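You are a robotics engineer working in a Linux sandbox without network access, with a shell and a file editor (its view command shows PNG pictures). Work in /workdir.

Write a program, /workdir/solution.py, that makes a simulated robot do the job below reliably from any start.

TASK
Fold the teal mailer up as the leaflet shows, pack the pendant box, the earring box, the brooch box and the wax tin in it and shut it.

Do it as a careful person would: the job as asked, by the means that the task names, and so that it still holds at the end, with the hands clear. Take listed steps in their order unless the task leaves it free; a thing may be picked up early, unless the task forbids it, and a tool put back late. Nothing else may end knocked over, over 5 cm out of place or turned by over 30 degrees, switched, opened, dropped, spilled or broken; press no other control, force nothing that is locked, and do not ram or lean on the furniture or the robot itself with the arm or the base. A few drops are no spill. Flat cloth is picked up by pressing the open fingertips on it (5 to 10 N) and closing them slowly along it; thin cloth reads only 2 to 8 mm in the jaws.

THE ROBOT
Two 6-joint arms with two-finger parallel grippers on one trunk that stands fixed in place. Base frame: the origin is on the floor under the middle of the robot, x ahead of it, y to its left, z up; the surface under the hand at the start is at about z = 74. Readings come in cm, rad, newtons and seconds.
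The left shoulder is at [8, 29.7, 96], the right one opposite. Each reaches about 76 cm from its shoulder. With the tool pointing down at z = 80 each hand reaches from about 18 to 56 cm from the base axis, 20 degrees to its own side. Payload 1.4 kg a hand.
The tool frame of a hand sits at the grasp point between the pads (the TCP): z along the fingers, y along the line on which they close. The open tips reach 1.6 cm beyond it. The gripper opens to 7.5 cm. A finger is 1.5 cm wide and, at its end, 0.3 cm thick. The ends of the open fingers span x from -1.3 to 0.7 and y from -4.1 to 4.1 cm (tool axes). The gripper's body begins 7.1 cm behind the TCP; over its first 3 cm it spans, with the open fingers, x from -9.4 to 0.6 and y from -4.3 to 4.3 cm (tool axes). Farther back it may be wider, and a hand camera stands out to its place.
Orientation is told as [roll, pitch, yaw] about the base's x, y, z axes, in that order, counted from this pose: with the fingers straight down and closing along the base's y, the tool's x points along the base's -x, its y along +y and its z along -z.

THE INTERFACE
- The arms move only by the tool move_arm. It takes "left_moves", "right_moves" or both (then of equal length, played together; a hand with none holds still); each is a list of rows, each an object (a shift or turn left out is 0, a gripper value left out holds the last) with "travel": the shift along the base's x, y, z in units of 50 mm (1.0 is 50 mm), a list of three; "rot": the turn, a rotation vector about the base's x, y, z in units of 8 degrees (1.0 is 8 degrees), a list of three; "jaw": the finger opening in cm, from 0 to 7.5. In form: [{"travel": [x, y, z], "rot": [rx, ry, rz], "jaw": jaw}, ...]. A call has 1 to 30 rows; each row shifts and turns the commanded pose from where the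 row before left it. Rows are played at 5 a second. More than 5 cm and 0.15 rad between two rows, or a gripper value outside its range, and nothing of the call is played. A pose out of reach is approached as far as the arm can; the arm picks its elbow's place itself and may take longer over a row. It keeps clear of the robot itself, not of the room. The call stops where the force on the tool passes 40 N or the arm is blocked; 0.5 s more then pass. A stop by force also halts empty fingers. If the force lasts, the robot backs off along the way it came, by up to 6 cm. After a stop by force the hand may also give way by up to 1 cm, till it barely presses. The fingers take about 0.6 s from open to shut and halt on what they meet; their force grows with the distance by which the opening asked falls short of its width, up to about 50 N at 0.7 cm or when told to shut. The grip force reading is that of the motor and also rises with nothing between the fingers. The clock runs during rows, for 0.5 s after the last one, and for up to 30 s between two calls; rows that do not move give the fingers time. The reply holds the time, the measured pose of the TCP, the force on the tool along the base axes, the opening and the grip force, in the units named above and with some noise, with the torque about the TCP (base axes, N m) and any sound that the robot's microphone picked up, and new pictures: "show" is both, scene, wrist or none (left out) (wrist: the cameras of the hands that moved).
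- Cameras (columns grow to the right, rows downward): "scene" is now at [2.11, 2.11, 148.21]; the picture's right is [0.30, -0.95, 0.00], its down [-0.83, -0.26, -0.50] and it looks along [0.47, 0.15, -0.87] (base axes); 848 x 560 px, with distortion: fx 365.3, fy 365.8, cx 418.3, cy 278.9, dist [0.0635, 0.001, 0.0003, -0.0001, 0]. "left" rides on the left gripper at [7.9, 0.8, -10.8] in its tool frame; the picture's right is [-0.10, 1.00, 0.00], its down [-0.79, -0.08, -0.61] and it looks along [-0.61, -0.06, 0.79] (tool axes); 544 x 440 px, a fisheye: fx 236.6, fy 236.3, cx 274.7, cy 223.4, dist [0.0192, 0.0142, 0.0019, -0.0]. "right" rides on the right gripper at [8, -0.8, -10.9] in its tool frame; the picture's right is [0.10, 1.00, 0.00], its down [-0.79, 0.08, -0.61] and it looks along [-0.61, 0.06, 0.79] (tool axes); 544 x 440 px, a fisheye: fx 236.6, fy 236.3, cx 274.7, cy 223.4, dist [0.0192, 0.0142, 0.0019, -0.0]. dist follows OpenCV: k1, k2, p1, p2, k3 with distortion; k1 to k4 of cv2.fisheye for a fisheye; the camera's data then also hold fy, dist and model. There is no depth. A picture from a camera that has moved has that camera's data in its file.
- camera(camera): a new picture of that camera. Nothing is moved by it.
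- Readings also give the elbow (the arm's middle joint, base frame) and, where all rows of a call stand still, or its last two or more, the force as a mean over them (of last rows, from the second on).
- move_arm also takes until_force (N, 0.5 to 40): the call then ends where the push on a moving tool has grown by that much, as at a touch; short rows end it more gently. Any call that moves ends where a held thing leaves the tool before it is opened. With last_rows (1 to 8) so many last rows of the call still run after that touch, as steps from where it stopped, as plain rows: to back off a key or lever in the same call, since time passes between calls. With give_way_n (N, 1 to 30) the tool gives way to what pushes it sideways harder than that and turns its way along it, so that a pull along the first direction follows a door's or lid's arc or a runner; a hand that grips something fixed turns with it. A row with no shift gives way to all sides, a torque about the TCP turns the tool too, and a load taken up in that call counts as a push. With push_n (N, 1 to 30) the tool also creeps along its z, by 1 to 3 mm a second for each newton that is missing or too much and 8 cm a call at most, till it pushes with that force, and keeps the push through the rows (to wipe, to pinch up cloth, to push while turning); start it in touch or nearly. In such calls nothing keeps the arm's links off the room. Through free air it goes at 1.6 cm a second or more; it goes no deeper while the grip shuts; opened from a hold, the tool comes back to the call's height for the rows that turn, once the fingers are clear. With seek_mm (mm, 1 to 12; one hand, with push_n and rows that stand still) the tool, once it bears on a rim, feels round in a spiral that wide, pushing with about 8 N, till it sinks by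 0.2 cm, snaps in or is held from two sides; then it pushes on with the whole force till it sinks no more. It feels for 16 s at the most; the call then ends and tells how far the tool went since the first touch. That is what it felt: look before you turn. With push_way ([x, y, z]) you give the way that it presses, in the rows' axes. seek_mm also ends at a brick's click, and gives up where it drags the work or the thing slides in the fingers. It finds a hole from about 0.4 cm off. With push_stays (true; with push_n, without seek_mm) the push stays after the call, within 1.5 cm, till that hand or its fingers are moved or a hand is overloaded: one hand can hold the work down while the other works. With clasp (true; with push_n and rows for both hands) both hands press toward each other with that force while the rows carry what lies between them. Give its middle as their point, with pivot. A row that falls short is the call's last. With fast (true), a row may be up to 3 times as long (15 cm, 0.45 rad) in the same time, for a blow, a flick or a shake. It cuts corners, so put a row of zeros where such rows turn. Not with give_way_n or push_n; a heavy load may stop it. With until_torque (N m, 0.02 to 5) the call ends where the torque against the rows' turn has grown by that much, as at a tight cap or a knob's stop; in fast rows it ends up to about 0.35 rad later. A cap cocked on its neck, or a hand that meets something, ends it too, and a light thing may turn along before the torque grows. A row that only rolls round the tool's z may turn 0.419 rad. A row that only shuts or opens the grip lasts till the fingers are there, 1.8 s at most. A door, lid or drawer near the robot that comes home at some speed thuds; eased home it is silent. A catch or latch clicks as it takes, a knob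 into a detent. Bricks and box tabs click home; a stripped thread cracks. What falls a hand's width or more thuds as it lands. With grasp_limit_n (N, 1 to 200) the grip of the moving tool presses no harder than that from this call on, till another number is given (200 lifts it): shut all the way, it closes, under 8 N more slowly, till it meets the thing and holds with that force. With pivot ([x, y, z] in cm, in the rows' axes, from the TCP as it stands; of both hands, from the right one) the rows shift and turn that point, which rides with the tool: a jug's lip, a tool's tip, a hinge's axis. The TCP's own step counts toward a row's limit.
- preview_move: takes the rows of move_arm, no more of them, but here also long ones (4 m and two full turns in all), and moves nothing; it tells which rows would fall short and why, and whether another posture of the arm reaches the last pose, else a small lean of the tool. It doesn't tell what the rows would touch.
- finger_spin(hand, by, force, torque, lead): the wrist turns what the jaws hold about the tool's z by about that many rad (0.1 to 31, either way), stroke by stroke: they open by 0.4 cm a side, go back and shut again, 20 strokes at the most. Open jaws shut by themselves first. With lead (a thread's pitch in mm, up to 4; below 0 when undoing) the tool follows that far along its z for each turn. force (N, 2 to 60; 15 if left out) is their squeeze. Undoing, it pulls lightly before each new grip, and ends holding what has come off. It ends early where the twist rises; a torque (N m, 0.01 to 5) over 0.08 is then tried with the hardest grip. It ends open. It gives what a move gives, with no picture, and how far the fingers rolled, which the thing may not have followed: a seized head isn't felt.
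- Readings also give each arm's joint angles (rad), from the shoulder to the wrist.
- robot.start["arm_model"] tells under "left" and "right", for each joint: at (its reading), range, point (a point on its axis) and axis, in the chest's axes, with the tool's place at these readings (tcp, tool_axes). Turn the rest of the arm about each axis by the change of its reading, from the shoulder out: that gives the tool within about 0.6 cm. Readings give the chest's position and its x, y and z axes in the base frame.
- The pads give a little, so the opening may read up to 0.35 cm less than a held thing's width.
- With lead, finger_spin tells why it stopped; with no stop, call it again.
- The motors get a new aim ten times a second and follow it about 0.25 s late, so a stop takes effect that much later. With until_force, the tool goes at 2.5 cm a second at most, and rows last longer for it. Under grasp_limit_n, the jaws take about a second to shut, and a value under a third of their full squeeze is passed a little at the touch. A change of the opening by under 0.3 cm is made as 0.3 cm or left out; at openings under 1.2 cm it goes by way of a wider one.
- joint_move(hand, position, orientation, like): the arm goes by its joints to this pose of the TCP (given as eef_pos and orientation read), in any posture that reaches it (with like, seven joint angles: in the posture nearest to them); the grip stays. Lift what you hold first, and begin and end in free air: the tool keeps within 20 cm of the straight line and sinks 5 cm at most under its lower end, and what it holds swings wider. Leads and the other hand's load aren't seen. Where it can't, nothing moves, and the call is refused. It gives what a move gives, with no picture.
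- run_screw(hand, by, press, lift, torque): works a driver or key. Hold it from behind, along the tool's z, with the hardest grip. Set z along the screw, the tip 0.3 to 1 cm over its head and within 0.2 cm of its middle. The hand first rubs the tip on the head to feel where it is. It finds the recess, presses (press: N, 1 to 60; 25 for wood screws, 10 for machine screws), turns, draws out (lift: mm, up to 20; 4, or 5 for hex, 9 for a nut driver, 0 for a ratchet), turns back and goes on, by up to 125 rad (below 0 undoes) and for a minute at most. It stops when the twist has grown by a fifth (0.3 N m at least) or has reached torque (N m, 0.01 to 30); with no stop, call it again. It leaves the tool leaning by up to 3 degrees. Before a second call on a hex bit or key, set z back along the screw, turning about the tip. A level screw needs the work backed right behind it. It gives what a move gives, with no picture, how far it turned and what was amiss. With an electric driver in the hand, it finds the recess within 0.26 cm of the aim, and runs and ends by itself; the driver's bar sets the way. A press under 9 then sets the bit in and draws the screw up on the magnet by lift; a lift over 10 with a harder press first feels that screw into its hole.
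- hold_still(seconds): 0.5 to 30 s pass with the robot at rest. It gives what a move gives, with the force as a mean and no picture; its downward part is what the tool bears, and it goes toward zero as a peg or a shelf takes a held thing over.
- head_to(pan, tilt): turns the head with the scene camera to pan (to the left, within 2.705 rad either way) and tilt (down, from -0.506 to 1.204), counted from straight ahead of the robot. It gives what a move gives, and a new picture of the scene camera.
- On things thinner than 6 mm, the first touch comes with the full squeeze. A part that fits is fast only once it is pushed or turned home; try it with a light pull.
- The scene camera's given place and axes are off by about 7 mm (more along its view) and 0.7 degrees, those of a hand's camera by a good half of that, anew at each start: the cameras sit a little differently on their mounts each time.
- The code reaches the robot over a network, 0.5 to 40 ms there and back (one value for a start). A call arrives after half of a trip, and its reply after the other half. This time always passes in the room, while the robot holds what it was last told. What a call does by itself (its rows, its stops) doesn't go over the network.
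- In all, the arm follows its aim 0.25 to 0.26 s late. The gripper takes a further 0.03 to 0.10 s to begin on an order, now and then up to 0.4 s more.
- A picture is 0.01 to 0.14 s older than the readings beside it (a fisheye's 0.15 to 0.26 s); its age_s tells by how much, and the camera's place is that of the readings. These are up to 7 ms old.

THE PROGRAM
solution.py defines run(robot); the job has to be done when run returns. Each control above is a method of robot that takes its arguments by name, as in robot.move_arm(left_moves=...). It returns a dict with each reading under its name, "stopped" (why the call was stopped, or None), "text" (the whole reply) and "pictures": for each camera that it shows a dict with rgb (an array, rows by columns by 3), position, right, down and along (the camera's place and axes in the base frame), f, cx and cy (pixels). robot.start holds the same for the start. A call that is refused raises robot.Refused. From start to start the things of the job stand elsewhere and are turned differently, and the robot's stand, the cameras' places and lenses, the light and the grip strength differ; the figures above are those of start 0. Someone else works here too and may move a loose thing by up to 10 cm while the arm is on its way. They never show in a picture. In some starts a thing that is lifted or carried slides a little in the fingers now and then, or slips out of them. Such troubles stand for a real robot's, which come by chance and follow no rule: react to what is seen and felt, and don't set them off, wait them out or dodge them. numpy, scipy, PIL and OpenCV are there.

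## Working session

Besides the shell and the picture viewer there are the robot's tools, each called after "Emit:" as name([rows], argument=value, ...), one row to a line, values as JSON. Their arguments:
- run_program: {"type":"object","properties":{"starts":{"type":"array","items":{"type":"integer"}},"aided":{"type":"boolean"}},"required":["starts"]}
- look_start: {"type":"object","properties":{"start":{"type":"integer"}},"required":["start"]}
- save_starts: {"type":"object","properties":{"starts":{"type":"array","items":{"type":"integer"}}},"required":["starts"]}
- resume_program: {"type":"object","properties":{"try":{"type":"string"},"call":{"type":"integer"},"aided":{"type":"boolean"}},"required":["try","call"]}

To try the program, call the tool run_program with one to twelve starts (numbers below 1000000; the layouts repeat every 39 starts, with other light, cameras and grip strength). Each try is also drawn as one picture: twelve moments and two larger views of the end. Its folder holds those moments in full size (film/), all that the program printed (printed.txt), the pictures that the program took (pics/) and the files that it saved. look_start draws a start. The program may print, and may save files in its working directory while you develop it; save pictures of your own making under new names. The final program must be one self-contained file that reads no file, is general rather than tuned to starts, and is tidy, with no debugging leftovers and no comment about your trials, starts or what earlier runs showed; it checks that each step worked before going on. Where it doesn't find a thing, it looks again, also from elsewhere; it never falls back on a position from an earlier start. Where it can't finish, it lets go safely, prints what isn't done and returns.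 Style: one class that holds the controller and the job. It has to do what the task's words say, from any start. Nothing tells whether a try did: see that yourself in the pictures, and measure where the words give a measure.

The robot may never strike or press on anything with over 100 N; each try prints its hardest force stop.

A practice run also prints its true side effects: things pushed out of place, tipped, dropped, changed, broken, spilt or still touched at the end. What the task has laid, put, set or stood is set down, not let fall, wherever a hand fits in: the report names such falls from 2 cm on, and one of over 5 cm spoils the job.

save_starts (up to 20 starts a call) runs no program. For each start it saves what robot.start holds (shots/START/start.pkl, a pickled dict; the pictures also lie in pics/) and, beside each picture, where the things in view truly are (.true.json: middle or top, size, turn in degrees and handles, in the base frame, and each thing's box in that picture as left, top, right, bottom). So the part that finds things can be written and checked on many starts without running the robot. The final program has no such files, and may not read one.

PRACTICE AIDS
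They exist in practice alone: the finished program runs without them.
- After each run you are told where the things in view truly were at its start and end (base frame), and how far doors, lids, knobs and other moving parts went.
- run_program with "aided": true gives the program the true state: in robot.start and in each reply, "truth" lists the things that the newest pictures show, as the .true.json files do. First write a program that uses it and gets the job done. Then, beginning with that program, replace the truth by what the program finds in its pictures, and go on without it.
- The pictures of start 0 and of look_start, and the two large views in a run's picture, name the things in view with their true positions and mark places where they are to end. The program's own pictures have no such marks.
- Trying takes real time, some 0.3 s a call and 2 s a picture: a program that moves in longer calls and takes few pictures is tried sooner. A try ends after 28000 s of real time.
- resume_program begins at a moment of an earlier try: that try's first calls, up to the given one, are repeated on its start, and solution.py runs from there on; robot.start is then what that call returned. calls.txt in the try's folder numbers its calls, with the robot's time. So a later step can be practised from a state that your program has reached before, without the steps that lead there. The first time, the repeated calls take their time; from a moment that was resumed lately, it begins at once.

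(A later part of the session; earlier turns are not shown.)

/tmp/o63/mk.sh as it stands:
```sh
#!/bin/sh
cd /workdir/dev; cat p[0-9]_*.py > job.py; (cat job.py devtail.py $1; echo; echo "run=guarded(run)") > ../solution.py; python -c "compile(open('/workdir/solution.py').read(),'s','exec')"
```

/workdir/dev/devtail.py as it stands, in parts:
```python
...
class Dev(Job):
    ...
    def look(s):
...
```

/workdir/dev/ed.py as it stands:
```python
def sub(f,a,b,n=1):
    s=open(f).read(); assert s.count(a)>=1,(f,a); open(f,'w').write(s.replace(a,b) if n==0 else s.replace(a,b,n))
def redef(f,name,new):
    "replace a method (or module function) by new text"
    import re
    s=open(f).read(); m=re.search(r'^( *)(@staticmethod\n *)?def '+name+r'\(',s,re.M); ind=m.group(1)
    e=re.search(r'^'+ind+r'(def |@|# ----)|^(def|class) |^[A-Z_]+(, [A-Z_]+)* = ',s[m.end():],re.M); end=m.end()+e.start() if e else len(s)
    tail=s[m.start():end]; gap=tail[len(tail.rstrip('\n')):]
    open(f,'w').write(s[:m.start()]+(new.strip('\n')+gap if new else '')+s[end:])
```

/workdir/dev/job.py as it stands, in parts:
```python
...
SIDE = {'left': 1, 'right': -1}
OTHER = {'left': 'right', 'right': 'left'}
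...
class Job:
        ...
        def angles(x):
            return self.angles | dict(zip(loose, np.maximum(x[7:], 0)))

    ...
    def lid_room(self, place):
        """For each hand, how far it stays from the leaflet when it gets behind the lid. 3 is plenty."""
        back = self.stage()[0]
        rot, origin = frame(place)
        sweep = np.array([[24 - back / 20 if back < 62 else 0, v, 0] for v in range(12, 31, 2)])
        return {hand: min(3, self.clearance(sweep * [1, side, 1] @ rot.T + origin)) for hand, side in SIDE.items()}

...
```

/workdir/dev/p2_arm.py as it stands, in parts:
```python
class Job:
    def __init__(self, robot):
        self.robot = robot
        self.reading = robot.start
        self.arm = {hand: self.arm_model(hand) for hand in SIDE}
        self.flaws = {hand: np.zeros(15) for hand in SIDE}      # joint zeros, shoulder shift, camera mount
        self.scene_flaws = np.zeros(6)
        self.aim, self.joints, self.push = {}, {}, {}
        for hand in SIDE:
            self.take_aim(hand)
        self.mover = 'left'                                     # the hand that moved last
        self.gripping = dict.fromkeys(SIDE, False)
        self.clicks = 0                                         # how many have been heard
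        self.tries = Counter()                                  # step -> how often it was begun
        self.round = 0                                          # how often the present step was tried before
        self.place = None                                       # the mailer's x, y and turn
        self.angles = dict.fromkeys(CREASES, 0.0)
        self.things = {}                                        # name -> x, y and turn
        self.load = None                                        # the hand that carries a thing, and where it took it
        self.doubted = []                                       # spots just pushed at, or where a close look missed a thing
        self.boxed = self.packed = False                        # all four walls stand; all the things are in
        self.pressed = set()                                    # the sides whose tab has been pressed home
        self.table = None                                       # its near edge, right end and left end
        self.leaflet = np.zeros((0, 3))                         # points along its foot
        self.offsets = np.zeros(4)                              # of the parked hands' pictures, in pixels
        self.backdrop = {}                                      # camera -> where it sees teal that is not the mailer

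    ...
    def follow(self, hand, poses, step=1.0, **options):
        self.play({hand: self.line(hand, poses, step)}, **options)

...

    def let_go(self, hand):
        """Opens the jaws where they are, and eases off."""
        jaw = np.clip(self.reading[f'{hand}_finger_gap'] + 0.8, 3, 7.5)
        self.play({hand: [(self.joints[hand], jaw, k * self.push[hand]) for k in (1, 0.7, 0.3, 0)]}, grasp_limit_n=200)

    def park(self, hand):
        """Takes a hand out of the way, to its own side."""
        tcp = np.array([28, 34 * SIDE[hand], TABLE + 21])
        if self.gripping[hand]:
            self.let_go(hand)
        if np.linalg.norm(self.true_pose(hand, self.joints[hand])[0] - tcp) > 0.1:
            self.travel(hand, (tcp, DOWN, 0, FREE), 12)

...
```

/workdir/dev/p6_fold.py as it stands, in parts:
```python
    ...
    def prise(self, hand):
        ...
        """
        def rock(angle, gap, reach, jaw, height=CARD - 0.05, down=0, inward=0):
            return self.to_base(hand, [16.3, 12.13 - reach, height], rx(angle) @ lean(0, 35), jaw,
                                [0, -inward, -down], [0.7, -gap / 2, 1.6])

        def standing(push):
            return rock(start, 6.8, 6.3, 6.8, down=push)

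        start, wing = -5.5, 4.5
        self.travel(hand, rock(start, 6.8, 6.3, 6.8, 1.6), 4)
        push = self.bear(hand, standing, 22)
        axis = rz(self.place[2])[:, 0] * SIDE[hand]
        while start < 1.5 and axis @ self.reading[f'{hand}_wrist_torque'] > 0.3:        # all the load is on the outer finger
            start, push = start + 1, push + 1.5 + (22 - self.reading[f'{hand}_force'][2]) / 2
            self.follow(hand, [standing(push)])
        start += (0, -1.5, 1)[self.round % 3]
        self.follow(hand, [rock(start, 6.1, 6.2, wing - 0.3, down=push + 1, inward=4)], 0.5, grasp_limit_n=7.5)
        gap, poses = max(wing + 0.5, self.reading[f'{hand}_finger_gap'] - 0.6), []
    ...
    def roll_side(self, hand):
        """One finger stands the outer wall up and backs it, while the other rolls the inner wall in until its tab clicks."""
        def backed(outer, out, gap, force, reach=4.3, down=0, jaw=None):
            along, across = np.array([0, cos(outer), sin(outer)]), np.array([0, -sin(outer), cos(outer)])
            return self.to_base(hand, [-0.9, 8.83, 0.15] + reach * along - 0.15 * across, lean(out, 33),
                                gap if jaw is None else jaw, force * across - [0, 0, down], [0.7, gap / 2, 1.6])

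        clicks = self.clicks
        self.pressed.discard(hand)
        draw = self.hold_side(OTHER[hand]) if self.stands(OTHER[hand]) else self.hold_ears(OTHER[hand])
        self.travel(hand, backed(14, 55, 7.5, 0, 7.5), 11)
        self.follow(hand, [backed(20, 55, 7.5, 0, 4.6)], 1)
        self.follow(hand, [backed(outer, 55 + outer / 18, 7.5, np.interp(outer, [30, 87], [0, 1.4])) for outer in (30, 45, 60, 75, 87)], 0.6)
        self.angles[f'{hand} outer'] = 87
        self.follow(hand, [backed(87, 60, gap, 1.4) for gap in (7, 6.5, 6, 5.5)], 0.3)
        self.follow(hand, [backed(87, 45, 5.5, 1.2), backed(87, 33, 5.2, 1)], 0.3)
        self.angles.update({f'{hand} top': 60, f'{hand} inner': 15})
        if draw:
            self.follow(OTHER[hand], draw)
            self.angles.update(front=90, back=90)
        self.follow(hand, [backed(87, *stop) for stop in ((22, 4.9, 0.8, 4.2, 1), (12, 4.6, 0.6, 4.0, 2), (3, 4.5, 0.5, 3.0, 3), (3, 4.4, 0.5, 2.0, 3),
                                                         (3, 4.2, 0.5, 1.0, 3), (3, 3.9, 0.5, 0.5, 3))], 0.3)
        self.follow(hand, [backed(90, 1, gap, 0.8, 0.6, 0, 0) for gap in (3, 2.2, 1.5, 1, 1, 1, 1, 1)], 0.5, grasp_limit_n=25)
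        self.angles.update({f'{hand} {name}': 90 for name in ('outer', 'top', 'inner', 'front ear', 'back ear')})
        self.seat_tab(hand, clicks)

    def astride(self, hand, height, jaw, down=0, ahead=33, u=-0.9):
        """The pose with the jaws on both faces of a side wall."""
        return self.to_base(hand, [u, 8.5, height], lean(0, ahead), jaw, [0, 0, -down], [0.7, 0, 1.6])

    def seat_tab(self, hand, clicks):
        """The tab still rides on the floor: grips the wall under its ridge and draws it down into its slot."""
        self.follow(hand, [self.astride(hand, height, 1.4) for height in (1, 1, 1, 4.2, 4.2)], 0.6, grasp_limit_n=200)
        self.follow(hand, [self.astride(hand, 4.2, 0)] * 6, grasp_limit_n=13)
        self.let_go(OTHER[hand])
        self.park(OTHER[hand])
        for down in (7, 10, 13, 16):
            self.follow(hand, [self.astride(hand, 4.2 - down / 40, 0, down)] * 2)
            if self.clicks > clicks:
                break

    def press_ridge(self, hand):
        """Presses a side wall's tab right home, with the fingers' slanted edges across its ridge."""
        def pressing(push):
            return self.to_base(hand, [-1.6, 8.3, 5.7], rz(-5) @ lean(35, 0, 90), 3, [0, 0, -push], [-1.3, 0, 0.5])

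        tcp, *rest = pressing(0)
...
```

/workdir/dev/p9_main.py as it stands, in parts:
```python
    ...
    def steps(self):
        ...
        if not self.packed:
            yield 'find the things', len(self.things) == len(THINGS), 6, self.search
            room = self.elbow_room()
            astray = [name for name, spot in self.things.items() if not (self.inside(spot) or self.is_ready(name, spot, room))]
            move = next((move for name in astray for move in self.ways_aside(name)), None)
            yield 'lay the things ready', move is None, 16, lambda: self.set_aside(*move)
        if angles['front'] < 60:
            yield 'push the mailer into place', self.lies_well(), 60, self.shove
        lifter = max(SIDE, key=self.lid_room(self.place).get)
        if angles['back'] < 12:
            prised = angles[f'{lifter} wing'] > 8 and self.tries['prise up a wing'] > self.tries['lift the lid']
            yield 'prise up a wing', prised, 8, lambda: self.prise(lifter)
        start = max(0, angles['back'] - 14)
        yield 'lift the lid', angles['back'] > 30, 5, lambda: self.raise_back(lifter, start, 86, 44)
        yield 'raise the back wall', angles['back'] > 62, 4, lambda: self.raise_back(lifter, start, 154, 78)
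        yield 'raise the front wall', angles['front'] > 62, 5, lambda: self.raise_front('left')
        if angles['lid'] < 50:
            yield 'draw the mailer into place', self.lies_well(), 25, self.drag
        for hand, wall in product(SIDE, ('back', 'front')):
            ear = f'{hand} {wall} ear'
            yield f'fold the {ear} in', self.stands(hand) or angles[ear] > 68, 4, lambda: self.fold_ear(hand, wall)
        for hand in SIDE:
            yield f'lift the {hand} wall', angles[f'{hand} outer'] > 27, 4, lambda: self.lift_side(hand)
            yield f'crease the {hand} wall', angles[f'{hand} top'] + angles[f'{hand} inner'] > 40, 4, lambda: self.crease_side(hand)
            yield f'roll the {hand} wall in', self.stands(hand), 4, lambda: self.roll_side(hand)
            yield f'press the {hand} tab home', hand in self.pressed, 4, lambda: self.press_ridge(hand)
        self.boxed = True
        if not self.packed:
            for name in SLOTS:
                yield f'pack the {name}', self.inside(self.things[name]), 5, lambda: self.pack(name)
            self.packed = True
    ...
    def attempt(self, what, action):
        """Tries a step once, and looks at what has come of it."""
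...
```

```bash
cd /workdir/dev; python - <<'E'
from ed import *
redef('p6_fold.py','seat_tab','''    def seat_tab(self, hand, clicks):
        """The tab still rides on the floor: grips the wall and draws it down into its slot, lower down if need be."""
        self.follow(hand, [self.astride(hand, 1, 1.4)] * 3, grasp_limit_n=200)
        for height, grip in ((4.2, 13), (3.2, 15), (2.2, 15)):
            self.follow(hand, [self.astride(hand, height, 1.4)] * 2, 0.6, grasp_limit_n=200)
            self.follow(hand, [self.astride(hand, height, 0)] * 6, grasp_limit_n=grip)
            if height > 4:
                self.let_go(OTHER[hand], 3)
                self.park(OTHER[hand])
            for down in (7, 10, 13, 16, 19):
                self.follow(hand, [self.astride(hand, height - down / 40, 0, down)] * 2)
                if self.clicks > clicks:
                    return
            self.follow(hand, [self.astride(hand, height - 0.4, 0)] + [self.astride(hand, height - 0.4, 1.4)] * 3, grasp_limit_n=200)
        self.let_go(hand, 7.5)
''')
sub('p2_arm.py','''    def let_go(self, hand):
        """Opens the jaws where they are, and eases off."""
        jaw = np.clip(self.reading[f'{hand}_finger_gap'] + 0.8, 3, 7.5)
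''','''    def let_go(self, hand, jaw):
        """Opens the jaws where they are, at least that far, and eases off."""
        jaw = np.clip(self.reading[f'{hand}_finger_gap'] + 0.8, jaw, 7.5)
''')
sub('p2_arm.py',"            self.let_go(hand)\n","            self.let_go(hand, 3 if self.boxed else 7.5)     # a wall that springs open would wedge itself in narrow jaws\n")
sub('p2_arm.py',"        self.pressed = set() ","        self.prised = None                                      # the side whose wing has been bent up\n        self.pressed = set() ")
sub('p6_fold.py',"        start, wing = -5.5, 4.5\n","        start, wing, self.prised = -5.5, 4.5, hand\n")
sub('p9_main.py','''        lifter = max(SIDE, key=self.lid_room(self.place).get)
        if angles['back'] < 12:
''','''        lifter = max(SIDE, key=self.lid_room(self.place).get)
        if angles['back'] < 12:
            lifter = self.prised or lifter
''')
sub('p9_main.py','''        for hand in SIDE:
            yield f'lift the {hand} wall\'''','''        for hand in self.prised, OTHER[self.prised]:    # once the back wall is upright, the bent wing is in its side's way
            yield f'lift the {hand} wall\'''')
E
cat > e3.py <<'E'
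def run(robot):
    j=Dev(robot,'073_start49/s24'); j.trust=0; j.prised='left'; j.look()
    seat=j.seat_tab; ast=j.astride
    def seat2(hand,clicks):
        j.trace=2; j.follow(hand,[ast(hand,1,2.4)]*4+[ast(hand,4.2,2.4)],.6,grasp_limit_n=200)
        j.astride=lambda h,z,*a:ast(h,4.2 if z==1 else z,*a); seat(hand,clicks)
    j.seat_tab=seat2
    j.attempt('roll',lambda:j.roll_side('left'))
E
./mk.sh e3.py
```

```text
(no output)
```

Emit:
resume_program(try="073_start49", call=339, aided=true)

```text
start 49: the program ran to its end; ended at 852 s after 37 calls; force stops 0; side effects: none; picture: runs/075_start49/film.png
truly, at the start (base frame, cm): teal mailer middle [33.6, 9.9, 74.1], turned 158.0 degrees; pendant box middle [53.7, 29.0, 74.9], turned -126.0 degrees; teal mailer inside top [33.4, 9.5, 74.3], turned 158.0 degrees; earring box middle [46.3, -23.9, 74.9], turned 99.0 degrees; brooch box middle [48.8, -12.9, 74.9], turned 111.0 degrees; wax tin middle [44.8, 27.0, 74.8], turned 160.0 degrees; teal mailer left lid wing middle [36.7, -8.1, 74.1], turned to 0.0 degrees (shut 90.0, open 0.0); teal mailer lid middle [27.8, -4.4, 74.1], turned to -0.0 degrees (shut 90.0, open 0.0); teal mailer tuck flap middle [25.1, -11.2, 74.1], turned to -0.0 degrees (shut 90.0, open 0.0); teal mailer left back ear middle [40.7, -1.2, 74.1], turned to 0.0 degrees (shut 90.0, open 0.0); teal mailer back wall middle [30.7, 2.6, 74.1], turned to -0.0 degrees (shut 90.0, open 0.0); teal mailer right lid wing middle [18.9, -0.9, 74.1], turned to 0.0 degrees (shut 90.0, open 0.0); teal mailer right front ear middle [26.5, 21.0, 74.1], turned to -0.0 degrees (shut 90.0, open 0.0); teal mailer right outer wall middle [22.9, 14.2, 74.1], turned to -0.0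 degrees (shut 90.0, open 0.0); teal mailer front wall middle [36.5, 17.1, 74.1], turned to 0.0 degrees (shut 90.0, open 0.0); teal mailer right wall top middle [20.1, 15.3, 74.1], turned to -0.0 degrees (shut 90.0, open 0.0)
truly, at the end (base frame, cm): teal mailer middle [42.7, 0.6, 74.1], turned -89.0 degrees; pendant box middle [53.7, 29.0, 74.9], turned -126.0 degrees; teal mailer inside top [43.1, 0.6, 74.3], turned -89.0 degrees; earring box middle [48.8, -31.2, 74.9], turned 89.0 degrees; brooch box middle [38.8, -31.1, 74.9], turned 89.0 degrees; wax tin middle [37.4, 36.7, 74.8], turned 159.0 degrees; teal mailer right inner wall middle [43.0, -16.8, 74.2], turned to 0.4 degrees (shut 90.0, open 0.0); teal mailer left lid wing middle [48.0, 10.3, 84.5], turned to 0.0 degrees (shut 90.0, open 0.0); teal mailer left wall top middle [42.5, 9.1, 79.5], turned to 80.4 degrees (shut 90.0, open 0.0); teal mailer right wall top middle [42.9, -13.9, 74.2], turned to 0.5 degrees (shut 90.0, open 0.0); teal mailer left outer wall middle [42.5, 9.4, 76.8], turned to 89.5 degrees (shut 90.0, open 0.0); teal mailer right lid wing middle [47.8, -8.9, 84.5], turned to 15.1 degrees (shut 90.0, open 0.0); teal mailer right front ear middle [39.8, -8.5, 76.7], turned to 76.0 degrees (shut 90.0, open 0.0); teal mailer left inner wall middle [42.5, 8.7, 77.0], turned to 98.7 degrees (shut 90.0, open 0.0); teal mailer right outer wall middle [42.9, -10.9, 74.1], turned to -0.0 degrees (shut 90.0, open 0.0); teal mailer right back ear middle [45.9, -8.4, 76.7], turned to 76.9 degrees (shut 90.0, open 0.0)
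truly, parts that move: teal mailer left lid wing turns from 90 (shut) to 0 (open) degrees: 0 at the start, 0 to 0 on the way, 0 at the end; teal mailer lid turns from 90 (shut) to 0 (open) degrees: -0 at the start, -0.4 to -0 on the way, -0.4 at the end; teal mailer tuck flap turns from 90 (shut) to 0 (open) degrees: -0 at the start, -0.6 to -0 on the way, -0.5 at the end; teal mailer left back ear turns from 90 (shut) to 0 (open) degrees: 0 at the start, 0 to 89.7 on the way, 89.4 at the end; teal mailer back wall turns from 90 (shut) to 0 (open) degrees: -0 at the start, -0 to 88.3 on the way, 88.3 at the end; teal mailer right lid wing turns from 90 (shut) to 0 (open) degrees: 0 at the start, 0 to 15.2 on the way, 15.1 at the end; teal mailer right front ear turns from 90 (shut) to 0 (open) degrees: -0 at the start, -0 to 77 on the way, 76 at the end; teal mailer right outer wall turns from 90 (shut) to 0 (open) degrees: -0 at the start, -0 to 1 on the way, -0 at the end
```

```bash
cd /workdir/dev; cut -c1-190 ../runs/075_start49/log.txt
```

```text
   [343] t800 P[41.6 -0.1 -0.9] err [ 0.4  0.1 -0.1] |  | BAD Ltop 41/51, Linner 11/1 | fit 0.047 cpu 4
25 roll
  [355] seat2 heard: click [1.1, -0.5, -1.2] [1.0, -2.1, 15.6]
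    [356] t833.5 seat2 l [-0.6  8.7  4.3] g2.4/0 F[ 1. -0. -1.] LfrontE=89.4 RfrontE=76.2 LbackE=89.4 RbackE=76.4 Louter=89.5 Ltop=80.4 Linner=98.7 Rwing=15.1 42.4 -0.3 -2.0
    [358] t834.9 seat_tab l [-0.5  8.7  4.3] g1.4/0 F[-0.  0. -0.] 
    [360] t835.9 seat_tab l [-0.5  8.7  4.4] g1.4/0 F[-0.  0. -0.] 
    [362] t838.1 seat_tab l [-0.6  8.7  4.3] g0.9/36 F[ 1. -0.  0.] 
    [364] t839.7 let_go r [-0.2  7.4  4.9] g3.0/0 F[-1. -1.  0.] 
    [366] t843.9 travel r [-13.3  34.1  19.5] g0.0/46 F[ 2. -0. -0.] front=88.2 back=88.2
    [368] t845.1 seat_tab l [-0.7  8.8  4.1] g0.9/36 F[-1. -1. 13.] 
    [370] t847.0 let_go l [-0.7  8.7  4.2] g7.5/0 F[ 2. -2. -1.]  42.7 0.6 1.0
    [372] t850.8 travel l [-14.3  34.1  19.3] g0.0/46 F[1. 0. 0.] 
   [376] t852 P[41.8  0.8  1.4] err [ 0.3  0.1 -0.4] | front=88? back=87? LfrontE=89 LbackE=89? Louter=90 Ltop=80 Linner=99 | BAD Ltop 94/80, Linner 90/99, earr [0.6 0.2 0.6] | fit 0.046 cpu
```

```bash
cd /workdir; ls; ls dev; wc -l dev/p[0-9]_*.py; tar czf bak/dev_075.tgz dev/*.py dev/*.sh
```

```text
bak
dev
pics
runs
shots
solution.py
start0
v.png
alldry.py
cam.py
cover.py
d.sh
devtail.py
dry.py
e0.py
e1.py
e2.py
e3.py
e4.py
e5.py
e6.py
e7.py
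e8.py
e9.py
ed.py
far.py
geo.py
hs.py
job.py
kin.py
layouts.pkl
lg.sh
lib0.py
mk.sh
mklay.py
mkr.sh
p1_head.py
p2_arm.py
p3_cal.py
p4_see.py
p5_move.py
p6_fold.py
p7_pack.py
p8_shut.py
p9_main.py
rec.py
rng.py
sheet.py
t1.py
t2.py
t3.py
t4.py
v1.py
v2.py
v3.py
v4.py
v9.py
vall.py
vf.py
vis0.py
vis1.py
vk.py
vp.py
vst.py
vt.py
  293 dev/p1_head.py
  252 dev/p2_arm.py
  178 dev/p3_cal.py
  151 dev/p4_see.py
  139 dev/p5_move.py
  229 dev/p6_fold.py
  132 dev/p7_pack.py
   59 dev/p8_shut.py
   99 dev/p9_main.py
 1532 total
```

```bash
cd /workdir/dev; cat p1_head.py p2_arm.py
```

```text
"""Folds the teal mailer up, packs the four things in it and shuts it.

Lengths are in cm and angles in degrees, joint angles in rad. The mailer's frame has its origin
on the table under the middle of the floor panel, u toward the lid and v to the left. Strokes
are written for the left hand and mirrored for the right one.
"""
import re
from collections import Counter
from contextlib import suppress
from itertools import islice, product

import cv2
import numpy as np
from scipy.optimize import least_squares
from scipy.spatial import cKDTree
from scipy.spatial.transform import Rotation

TABLE = 74.0
CARD = 0.3
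SIDE = {'left': 1, 'right': -1}
OTHER = {'left': 'right', 'right': 'left'}
JOINTS = [0, 1, 3, 4, 5, 6]
DOWN = np.diag([-1.0, 1.0, -1.0])       # the tool's axes with the fingers straight down
TIP = np.array([0.2, 0.0, 1.6])         # between the fingertips, in the tool's frame
FREE = np.zeros(6)                      # a push: force, and torque about the TCP
STIFFNESS = np.array([15000, 25000, 14000, 1400, 1400, 670])     # of the joints, in N cm per rad
PLATE = np.array(list(product((10.5, 13.5, 16.5), range(-40, 41, 2), (78, 81.5, 84, 87))))      # the robot's own front

# The mailer's left half: name -> (parent, hinge runs along, hinge's place, outline when flat).
CUT = {
    'floor': (None, None, 0, [(-5.15, 8.83), (5.15, 8.83)]),
    'front': ('floor', 'v', -5.15, [(-9.4, 0), (-9.55, 0.55), (-9.95, 0.95), (-10.5, 1.1), (-10.5, 8.5), (-5.15, 8.5)]),
    'back': ('floor', 'v', 5.15, [(5.15, 8.5), (10.47, 8.5)]),
    'lid': ('back', 'v', 10.47, [(10.47, 7.72), (20.43, 7.72)]),
    'tuck': ('lid', 'v', 20.43, [(20.43, 7.27), (23.2, 7.27), (24.1, 7.0), (24.8, 6.3), (25.1, 5.3)]),
    'front ear': ('front', 'u', 8.5, [(-10.37, 8.5), (-10.13, 10.85), (-8.7, 13.2), (-5.8, 13.2), (-5.5, 12.9), (-5.5, 8.5)]),
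    'back ear': ('back', 'u', 8.5, [(5.5, 8.5), (5.5, 12.9), (5.8, 13.2), (8.7, 13.2), (10.13, 10.85), (10.37, 8.5)]),
    'outer': ('floor', 'u', 8.83, [(-5.28, 8.83), (-5.28, 14.14), (5.28, 14.14), (5.28, 8.83)]),
    'top': ('outer', 'u', 14.14, [(-4.97, 14.14), (-4.93, 14.81), (4.93, 14.81), (4.97, 14.14)]),
    'inner': ('top', 'u', 14.81, [(-4.93, 14.81), (-4.63, 19.97), (4.63, 19.97), (4.93, 14.81)]),
    'wing': ('lid', 'u', 7.72, [(10.7, 7.72), (10.75, 8.4), (11.5, 9.4), (12.3, 10.3), (13.1, 11.05), (14.1, 11.7),
                                (15.2, 12.13), (18.3, 12.13), (19.85, 7.72)]),
}

THINGS = {'pendant box': (5.6, 4.0, 1.8), 'earring box': (4.0, 3.6, 1.8), 'brooch box': (4.8, 3.6, 1.8), 'wax tin': (3.8, 3.8, 1.7)}
WOOD = np.array([135, 108, 64])         # pictures are balanced to give the table this colour
HUES = {'pendant box': (-0.06, 0.11, -0.9), 'earring box': (0.135, -0.005, -0.1), 'brooch box': (0.02, -0.035, 0.2),
        'wax tin': (0.3, -0.06, -0.4)}
# Where the things go, in their order: u, v, the hand's pitch, and how far before the thing's middle the fingertips are.
SLOTS = {'pendant box': (2.45, 2.7, 43, 0.6), 'earring box': (2.45, -3.5, 43, 0.6),
         'brooch box': (-1.8, 3.0, 27, 0.1), 'wax tin': (-1.8, -3.3, 27, 0.1)}
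BENCH = np.array([42.0, 0.0, 0.0])      # the place where both hands reach all round the mailer


class Trouble(Exception):
    """A step did not work and cannot be mended."""


def spin(vector):
    """The rotation matrix of a rotation vector in rad."""
    angle = np.linalg.norm(vector)
    if angle < 1e-12:
        return np.eye(3)
    x, y, z = np.asarray(vector) / angle
    k = np.array([[0, -z, y], [z, 0, -x], [-y, x, 0]])
    return np.eye(3) + np.sin(angle) * k + (1 - np.cos(angle)) * k @ k


def rx(a):
    return spin([np.radians(a), 0, 0])


def ry(a):
    return spin([0, np.radians(a), 0])


def rz(a):
    return spin([0, 0, np.radians(a)])


def cos(a):
    return np.cos(np.radians(a))


def sin(a):
    return np.sin(np.radians(a))


def wrap(a):
    return (a + 180) % 360 - 180


def turn_between(start, end):
    return Rotation.from_matrix(end @ start.T).as_rotvec()


def upright(matrix):
    """The rotation nearest to a matrix of rounded figures."""
    u, _, vt = np.linalg.svd(matrix)
    return u @ vt


def lean(out=0, ahead=0, turn=0):
    """The left hand's axes: turned about its fingers, then with the wrist toward the robot, then outward."""
    return rx(-out) @ ry(-ahead) @ rz(turn) @ DOWN


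def lowest(axes, y=0):
    """The lowest point of a fingertip in the tool's frame, for the left hand with these axes."""
    return TIP - np.array([0.5, 0.15, 0]) * np.clip(10 * axes[2], -1, 1) + [0, y, 0]


def make_panels():
    """All panels: name -> (parent, point on the hinge, axis that folds it up, anticlockwise outline)."""
    panels = {}
    for name, (parent, along, place, half) in CUT.items():
        half = np.array(half, float)
        if along == 'u':
            shapes = {f'{hand} {name}': (parent if parent in panels else f'{hand} {parent}', [0, s * place, CARD / 2],
                                         [s, 0, 0], half * [1, s]) for hand, s in SIDE.items()}
        else:
            whole = np.vstack([half, (half[half[:, 1] > 0] * [1, -1])[::-1]])
            shapes = {name: (parent, [place, 0, CARD / 2], [0, -np.sign(place), 0], whole)}
        for key, (parent, point, axis, outline) in shapes.items():
            if cv2.contourArea(outline.astype(np.float32), oriented=True) < 0:
                outline = outline[::-1]
            panels[key] = (parent, np.array(point, float), np.array(axis, float), outline)
    return panels


def make_edges():
    """Short pieces of the card's cut edges and creases: panel, middle when flat, half run, outward normal, whether cut."""
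    panels, points, runs = [], [], []
    for number, (_, _, _, outline) in enumerate(PANELS.values()):
        for a, b in zip(outline, np.roll(outline, -1, 0)):
            count = max(1, int(np.linalg.norm(b - a) / 0.5))
            for k in range(count):
                panels.append(number)
                points.append([*(a + (b - a) * (k + 0.5) / count), 0])
                runs.append([*((b - a) / count / 2), 0])
    normals = np.cross(runs, [0, 0, 1]) / np.linalg.norm(runs, axis=1)[:, None]
    return np.array(panels), np.array(points), np.array(runs), normals, panel_at(points + 0.5 * normals) < 0


def make_plan():
    """The flat card as a map with a pixel for each mm, which holds the panels' numbers."""
    plan = np.full((600, 600), -1, np.int16)
    for number, (_, _, _, outline) in enumerate(PANELS.values()):
        cv2.fillPoly(plan, [np.round(10 * outline + 300).astype(np.int32)], number)
    return plan


def panel_at(points):
    u, v = np.moveaxis(np.clip(10 * points[..., :2] + 300.5, 0, 599).astype(int), -1, 0)
    return PLAN[v, u]


PANELS = make_panels()
CREASES = list(PANELS)[1:]
PLAN = make_plan()
EDGE_PANEL, EDGE_POINT, EDGE_RUN, EDGE_NORMAL, EDGE_CUT = make_edges()


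def fold(angles):
    """Every panel's rotation and shift from its flat place, for the given crease angles."""
    poses = {None: (np.eye(3), np.zeros(3))}
    for name, (parent, point, axis, _) in PANELS.items():
        rot, shift = poses[parent]
        turn = spin(axis * np.radians(angles.get(name, 0)))
        poses[name] = (rot @ turn, shift + rot @ (point - turn @ point))
    return poses


def frame(place):
    """Rotation and origin of a frame on the table, given as x, y and turn."""
    return rz(place[2]), np.array([place[0], place[1], TABLE])


def project(picture, points, eye=None):
    """Pixels of points in the base frame, seen from eye (place and axes) or from the picture's own."""
    place, axes = eye or picture['eye']
    local = (np.asarray(points, float) - place) @ axes
    x, y, z = local[..., 0], local[..., 1], local[..., 2]
    k = picture['dist']
    if picture['model'] == 'fisheye':
        r = np.hypot(x, y)
        t = np.arctan2(r, z)
        scale = t * (1 + t**2 * (k[0] + t**2 * (k[1] + t**2 * (k[2] + t**2 * k[3])))) / np.maximum(r, 1e-9)
        a, b = x * scale, y * scale
    else:
        x, y = x / z, y / z
        r2 = x * x + y * y
        scale = 1 + r2 * (k[0] + r2 * (k[1] + r2 * k[4]))
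        a = x * scale + 2 * k[2] * x * y + k[3] * (r2 + 2 * x * x)
        b = y * scale + k[2] * (r2 + 2 * y * y) + 2 * k[3] * x * y
    return np.stack([picture['cx'] + picture['f'] * a, picture['cy'] + picture['fy'] * b], -1)


def sample(image, pixels):
    pixels = pixels.astype(np.float32)
    return cv2.remap(image, pixels[..., 0], pixels[..., 1], cv2.INTER_LINEAR)


def hues(colours, blur):
    """Redness, blueness and brightness of balanced colours."""
    r, g, b = cv2.split(cv2.GaussianBlur(colours, (0, 0), blur))
    total = r + g + b + 25
    return (r - g) / total, (b - g) / total, np.log(total / np.float32(WOOD.sum() + 25))


def grid(xs, ys, height=0.0):
    """Points that high over the table, a row for each x."""
    return np.stack(np.meshgrid(xs, ys, [TABLE + height], indexing='ij'), -1)[:, :, 0]


def window(pixels, picture, margin):
    """The rows and columns of a picture round some pixels."""
    size = picture['rgb'].shape[1::-1]
    low = np.clip(pixels.reshape(-1, 2).min(0) - margin, 0, np.subtract(size, 4)).astype(int)
    high = np.clip(pixels.reshape(-1, 2).max(0) + margin, low + 4, size).astype(int)
    return slice(low[1], high[1]), slice(low[0], high[0])


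def paint(part, shapes, streaks=()):
    """Paints shapes into a part of a picture and dark streaks over them, as softly as a camera sees them."""
    rows, columns = part
    size = (columns.stop - columns.start, rows.stop - rows.start)
    canvas = np.zeros((3 * size[1], 3 * size[0]), np.uint8)
    for outlines, value in [(shape[None], 255) for shape in shapes] + [(streaks, 0)] * (len(streaks) > 0):
        cv2.fillPoly(canvas, ((outlines - [columns.start, rows.start]) * 48 + 16.5).astype(np.int32), value, shift=4)
    return cv2.GaussianBlur(cv2.resize(canvas, size, interpolation=cv2.INTER_AREA) / np.float32(255), (0, 0), 1.0)


def refine(misfit, x, steps, scales=(3, 2, 1, 1)):
    """Least squares for a misfit that is rough on a fine scale. Gives the best figures and their cost."""
    miss = misfit(x)
    for scale in scales:
        slopes = np.stack([misfit(x + step) - misfit(x - step) for step in np.diag(scale * steps / 2)], 1)
        shift = np.clip(np.linalg.lstsq(slopes, -miss, rcond=None)[0], -5, 5) * scale * steps
        x, miss = min([(x, miss)] + [(x + k * shift, misfit(x + k * shift)) for k in (0.4, 1, 2)],
                      key=lambda trial: trial[1] @ trial[1])
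    return x, miss @ miss


def outline(name, spot, height):
    """The corners of a thing at a spot (x, y and turn), that high over the table."""
    length, width, _ = THINGS[name]
    corners = ([(0.47 * cos(a), 0.47 * sin(a), 0) for a in range(0, 360, 20)] if length == width
               else [(0.5, 0.5, 0), (-0.5, 0.5, 0), (-0.5, -0.5, 0), (0.5, -0.5, 0)])
    rot, origin = frame(spot)
    return (np.array(corners) * [length, width, 0]) @ rot.T + origin + [0, 0, height]


def lay_out(angles, place):
    """The rotations and shifts that take the flat panels to where they are in the base frame."""
    rot, origin = frame(place)
    rots, shifts = zip(*list(fold(angles).values())[1:])
    return rot @ np.array(rots), np.array(shifts) @ rot.T + origin


def card_points(angles, place):
    """The points along all the card's edges in the base frame."""
    rots, shifts = lay_out(angles, place)
    return np.einsum('nij,nj->ni', rots[EDGE_PANEL], EDGE_POINT + [0, 0, CARD / 2]) + shifts[EDGE_PANEL]


def draw_card(picture, part, rots, shifts, offset=0):
    """The mailer as it would look in a part of a picture: its faces are teal, its cut edges are not."""
    rot, shift = rots[EDGE_PANEL], shifts[EDGE_PANEL]
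    corners = np.stack([EDGE_POINT + k * EDGE_RUN + [0, 0, z] for k, z in ((-1, 0), (1, 0), (1, CARD), (-1, CARD))], 1)
    corners = corners @ rot.transpose(0, 2, 1) + shift[:, None]
    pixels = project(picture, corners) + offset
    faces = [pixels[EDGE_PANEL == number, k] for number in range(len(PANELS)) for k in (0, 3)]
    eye, middle, normal = picture['eye'][0], corners.mean(1), np.einsum('nij,nj->ni', rot, EDGE_NORMAL)
    shown = EDGE_CUT & (((eye - middle) * normal).sum(1) > 0)
    start, end = ((points - shifts[:, None]) @ rots - [0, 0, CARD / 2] for points in ((middle + 0.1 * normal)[shown], eye))
    through = start[..., 2:] / (start[..., 2:] - end[..., 2:])
    shown[shown] = ~((through[..., 0] > 0) & (through[..., 0] < 1)
                     & (panel_at(start + through * (end - start)) == np.arange(len(PANELS))[:, None])).any(0)
    return paint(part, faces, pixels[shown])


def grazes(pose, points, margin):
    """Whether a hand in this pose comes that near to any of the points."""
    x, y, z = ((points - pose[0]) @ pose[1]).T
    depth = TIP[2] - z
    wide = np.where(depth > 7, 4.5, (pose[2] or 0) / 2 + 0.25 + 0.25 * depth)
    hand = ((depth > -margin) & (depth < 26) & (x < 0.7 + margin) & (np.abs(y) < wide + margin)
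            & (-x < np.minimum(0.3 + 1.2 * depth, 9.5) + margin))
    camera = np.linalg.norm([x - 8, y, z + 11], axis=0) < 2.5 + margin
    return (hand | camera | (np.linalg.norm([x + 4.4, y, z + 20], axis=0) < 8.5 + margin)).any()


class Job:
    def __init__(self, robot):
        self.robot = robot
        self.reading = robot.start
        self.arm = {hand: self.arm_model(hand) for hand in SIDE}
        self.flaws = {hand: np.zeros(15) for hand in SIDE}      # joint zeros, shoulder shift, camera mount
        self.scene_flaws = np.zeros(6)
        self.aim, self.joints, self.push = {}, {}, {}
        for hand in SIDE:
            self.take_aim(hand)
        self.mover = 'left'                                     # the hand that moved last
        self.gripping = dict.fromkeys(SIDE, False)
        self.clicks = 0                                         # how many have been heard
        self.tries = Counter()                                  # step -> how often it was begun
        self.round = 0                                          # how often the present step was tried before
        self.place = None                                       # the mailer's x, y and turn
        self.angles = dict.fromkeys(CREASES, 0.0)
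        self.things = {}                                        # name -> x, y and turn
        self.load = None                                        # the hand that carries a thing, and where it took it
        self.doubted = []                                       # spots just pushed at, or where a close look missed a thing
        self.boxed = self.packed = False                        # all four walls stand; all the things are in
        self.prised = None                                      # the side whose wing has been bent up
        self.pressed = set()                                    # the sides whose tab has been pressed home
        self.table = None                                       # its near edge, right end and left end
        self.leaflet = np.zeros((0, 3))                         # points along its foot
        self.offsets = np.zeros(4)                              # of the parked hands' pictures, in pixels
        self.backdrop = {}                                      # camera -> where it sees teal that is not the mailer

    # ---- the arms ----

    def arm_model(self, hand):
        start = self.robot.start
        model = start['arm_model'][hand]
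        chest, axes = np.array(start['chest position']), np.array(start['chest axes']).T
        axis = np.array(model['axis'])[JOINTS] @ axes.T
        return {'at': np.array(model['at'])[JOINTS], 'range': np.array(model['range'])[JOINTS],
                'point': np.array(model['point'])[JOINTS] @ axes.T + chest,
                'axis': axis / np.linalg.norm(axis, axis=1)[:, None],
                'tcp': axes @ model['tcp'] + chest, 'tool': upright(axes @ np.array(model['tool_axes']).T)}

    def forward(self, hand, q):
        """The TCP, the tool's axes and each joint's point and axis at these joint angles."""
        arm = self.arm[hand]
        rot, shift, points, axes = np.eye(3), np.zeros(3), [], []
        for point, axis, angle in zip(arm['point'], arm['axis'], q - arm['at']):
            points.append(rot @ point + shift)
            axes.append(rot @ axis)
            turn = spin(axis * angle)
            rot, shift = rot @ turn, shift + rot @ (point - turn @ point)
        return rot @ arm['tcp'] + shift, rot @ arm['tool'], np.array(points), np.array(axes)

    def inverse(self, hand, tcp, rot, seed=None):
        """The joint readings that truly give this pose, and how far they stay from the joints' ends."""
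        arm, flaws = self.arm[hand], self.flaws[hand]
        zeros, tcp = np.radians(flaws[:6]), tcp - flaws[6:9]
        if seed is None:
            away = tcp - arm['point'][0]
            q = np.array([np.arctan2(away[1], away[0]) * arm['axis'][0][2], 0.9, 1.5, 0.6, 1.57, 0])
            x = self.forward(hand, q)[1].T @ rot[:, 0]
            q[5] = np.arctan2(x[1], x[0]) * np.sign(arm['axis'][5] @ arm['tool'][:, 2])
        else:
            q = seed + zeros
        for _ in range(40):
            at, axes_at, points, axes = self.forward(hand, q)
            miss = np.r_[tcp - at, 20 * turn_between(axes_at, rot)]
            if np.linalg.norm(miss) < 0.005:
                break
            jacobian = np.vstack([np.cross(axes, at - points).T, 20 * axes.T])
            step = np.linalg.solve(jacobian.T @ jacobian + 0.3 * np.eye(6), jacobian.T @ miss)
            q = q + step * min(1, 0.5 / np.abs(step).max())
        q = q - zeros
        spare = min((q - arm['range'][:, 0]).min(), (arm['range'][:, 1] - q).min())
        return q, spare if np.linalg.norm(miss) < 0.05 else -1.0

    def read_joints(self, hand):
        return np.array(self.reading[f'{hand}_joint angles'])[JOINTS]

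    def read_pose(self, hand):
        rot = Rotation.from_euler('xyz', self.reading[f'{hand}_orientation']).as_matrix() @ DOWN
        return np.array(self.reading[f'{hand}_eef_pos'], float), rot

    def true_pose(self, hand, q, flaws=None):
        flaws = self.flaws[hand] if flaws is None else flaws
        tcp, rot, _, _ = self.forward(hand, q + np.radians(flaws[:6]))
        return tcp + flaws[6:9], rot

    def take_aim(self, hand):
        """After a stop, the arm is aimed at where it stands."""
        self.aim[hand], self.joints[hand], self.push[hand] = self.read_pose(hand), self.read_joints(hand), FREE

    def hand_pose(self, hand):
        """The TCP and the tool's axes as they truly are now."""
        q = self.read_joints(hand)
        tcp, rot = self.true_pose(hand, q)
        return tcp + self.read_pose(hand)[0] - self.forward(hand, q)[0], rot

    def play(self, paths, **options):
        """Plays lists of (joint angles, jaw, push), one for each hand that moves.

        The joints are springs, so a push is made by aiming them beyond their angles by its torque.
        """
        length = max(len(path) for path in paths.values())
        self.mover = next(iter(paths))
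        if 'grasp_limit_n' in options:
            self.gripping[self.mover] = options['grasp_limit_n'] < 200
        for first in range(0, length, 30):
            moves, before = {}, (dict(self.aim), dict(self.joints), dict(self.push))
            for hand, path in paths.items():
                rows = moves[f'{hand}_moves'] = []
                for k in range(first, min(first + 30, length)):
                    q, jaw, push = path[min(k, len(path) - 1)]
                    tcp, rot, points, axes = self.forward(hand, q)
                    torques = np.cross(axes, tcp - points) @ push[:3] + axes @ push[3:]
                    tcp, rot = self.forward(hand, q + torques / STIFFNESS)[:2]
                    rows.append({'travel': ((tcp - self.aim[hand][0]) / 5).tolist(),
                                 'rot': (np.degrees(turn_between(self.aim[hand][1], rot)) / 8).tolist()})
                    if jaw is not None:
                        rows[-1]['jaw'] = float(jaw)
                    self.aim[hand], self.joints[hand], self.push[hand] = (tcp, rot), q, push
            try:
                self.reading = self.robot.move_arm(**moves, **options)
            except self.robot.Refused as refusal:
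                self.aim, self.joints, self.push = before
                raise Trouble(f'a move was refused ({refusal})') from None
            self.clicks += 'heard: click' in self.reading['text']
            stopped = self.reading['stopped']
            if stopped and 'left the tool' in stopped and self.load:
                self.load = None
            elif stopped and 'left the tool' in stopped:
                # Only card has slid between the fingers: press again, and go on from that row.
                first += int(re.search(r'row (\d+)', stopped)[1])
                for hand in SIDE:
                    path = paths.get(hand, [(self.joints[hand], None, self.push[hand])])
                    q, jaw, push = path[min(first, len(path)) - 1]
                    paths[hand] = [(q, jaw, k * push) for k in (0, 0.25, 0.5, 0.75, 1)] + path[first:]
                    self.aim[hand] = self.read_pose(hand)
                return self.play(paths)
            if stopped or 'out of reach' in self.reading['text']:
                for hand in SIDE if stopped else paths:
                    self.take_aim(hand)
                raise Trouble(f'a move was cut short ({stopped or "out of reach"})')

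    def line(self, hand, poses, step, start=None):
        """A path along straight lines through poses (TCP, axes, jaw, push), step cm a row."""
        q, _, push = start or (self.joints[hand], None, self.push[hand])
        tcp, rot = self.true_pose(hand, q)
        path = []
        for goal, axes, jaw, force in poses:
            turn = turn_between(rot, axes)
            begin, end = tcp + rot @ TIP, goal + axes @ TIP
            count = int(max(1, np.ceil(np.linalg.norm(end - begin) / step - 0.01),
                            np.ceil(np.linalg.norm(turn) / 0.12 + np.linalg.norm((force - push)[:3]) / 4)))
            for k in np.arange(1, count + 1) / count:
                now = spin(turn * k) @ rot
                q, spare = self.inverse(hand, begin + (end - begin) * k - now @ TIP, now, q)
                if spare < 0:
                    raise Trouble(f'the {hand} hand cannot reach {np.round(end)}')
                path.append((q, jaw, push + (force - push) * k))
            tcp, rot, push = goal, axes, force
        return path

    def swing(self, hand, start, goal, height, jaw):
        """A path by the joints from one set of angles to another, with the fingertips kept that far over the table."""
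        fine = [self.forward(hand, start + (goal - start) * k)[:2] for k in np.linspace(0, 1, 11)]
        count = 1 + int(10 * max(max(np.linalg.norm(b[0] - a[0]) / 3.5, np.linalg.norm(turn_between(a[1], b[1])) / 0.135)
                                 for a, b in zip(fine, fine[1:])))
        path = []
        for k in np.arange(1, count + 1) / count:
            q = start + (goal - start) * k
            tcp, rot = self.true_pose(hand, q)
            sag = TABLE + height - (tcp + rot @ TIP)[2]
            if sag > 0.3:
                raised, spare = self.inverse(hand, tcp + [0, 0, sag], rot, q)
                q = raised if spare > 0 else q
            path.append((q, jaw, FREE))
        return path

    def to_base(self, hand, point, axes, jaw=None, force=(0, 0, 0), finger=TIP, place=None):
        """The pose that puts a point of the hand at a point of the mailer's frame, mirrored for the right hand."""
        mirror = np.diag([1.0, SIDE[hand], 1.0])
        rot, origin = frame(self.place if place is None else place)
        axes = rot @ mirror @ axes @ mirror
        arm, force = axes @ mirror @ finger, rot @ mirror @ force
        return origin + rot @ mirror @ point - arm, axes, jaw, np.r_[force, np.cross(arm, force)]

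    def where(self, hand, finger=TIP):
        """Where a point of the hand is in the mailer's frame, mirrored for the right hand."""
        mirror = np.diag([1.0, SIDE[hand], 1.0])
        rot, origin = frame(self.place)
        tcp, axes = self.hand_pose(hand)
        return mirror @ rot.T @ (tcp + axes @ mirror @ finger - origin)

    def follow(self, hand, poses, step=1.0, **options):
        self.play({hand: self.line(hand, poses, step)}, **options)

    def stroke(self, hand, stops, step=1.0, finger=TIP, **options):
        """Moves through stops (point, axes, and if need be jaw and force) of the mailer's frame."""
        self.follow(hand, [self.to_base(hand, *stop, finger=finger) for stop in stops], step, **options)

    def above(self, hand, tcp, rot, height):
        """The pose over this one with the fingertips that high, drawn toward the shoulder as far as its reach asks."""
        up = max(0, TABLE + height - (tcp + rot @ TIP)[2])
        home = (self.arm[hand]['point'][0] - tcp) * [1, 1, 0]
        for back in (0, 1, 2, 3.5, 5, 7, 10):
            over = tcp + [0, 0, up] + back * home / np.linalg.norm(home)
            q, spare = self.inverse(hand, over, rot)
            if spare > 0.02:
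                return (over, rot, None, FREE), q
        raise Trouble(f'the {hand} hand cannot reach over {np.round(tcp)}')

    def travel(self, hand, pose, height=8.0):
        """Eases off, goes up to a free height, over to a pose and down to it."""
        here = self.true_pose(hand, self.joints[hand])
        eased = [(*here, None, FREE)] if self.push[hand].any() else []
        path = self.line(hand, eased + [self.above(hand, *here, height)[0]], 2.5)
        path += self.swing(hand, path[-1][0], self.above(hand, *pose[:2], height)[1], height, pose[2])
        path += self.line(hand, [pose], 2.0, path[-1])
        self.play({hand: path})

    def reach(self, hand, point, axes, jaw=0, height=8.0, finger=TIP):
        self.travel(hand, self.to_base(hand, point, axes, jaw, finger=finger), height)

    def bear(self, hand, pressing, force):
        """Touches down gently and presses until the arm reads that force. Gives the push that does it."""
        push = force / 3
        self.follow(hand, [pressing(k * push) for k in (0, 0.3, 0.6, 0.6, 1)], 0.3)
        push += np.clip((force - self.reading[f'{hand}_force'][2]) / 1.3, -push, 0.6 * force)
        self.follow(hand, [pressing(push)])
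        return push

    def hold_down(self, hand, u, v, axes, force, height=4.0):
        """Pins the card to the table with the shut fingertips."""
        finger = lowest(axes)
        self.reach(hand, [u, v, 1.2], axes, 0, height, finger)
        self.bear(hand, lambda push: self.to_base(hand, [u, v, CARD + 0.05], axes, 0, [0, 0, -push], finger), force)

    def let_go(self, hand, jaw):
        """Opens the jaws where they are, at least that far, and eases off."""
        jaw = np.clip(self.reading[f'{hand}_finger_gap'] + 0.8, jaw, 7.5)
        self.play({hand: [(self.joints[hand], jaw, k * self.push[hand]) for k in (1, 0.7, 0.3, 0)]}, grasp_limit_n=200)

    def park(self, hand):
        """Takes a hand out of the way, to its own side."""
        tcp = np.array([28, 34 * SIDE[hand], TABLE + 21])
        if self.gripping[hand]:
            self.let_go(hand, 3 if self.boxed else 7.5)     # a wall that springs open would wedge itself in narrow jaws
        if np.linalg.norm(self.true_pose(hand, self.joints[hand])[0] - tcp) > 0.1:
            self.travel(hand, (tcp, DOWN, 0, FREE), 12)

    def wait(self, seconds):
        self.reading = self.robot.hold_still(seconds=seconds)
```

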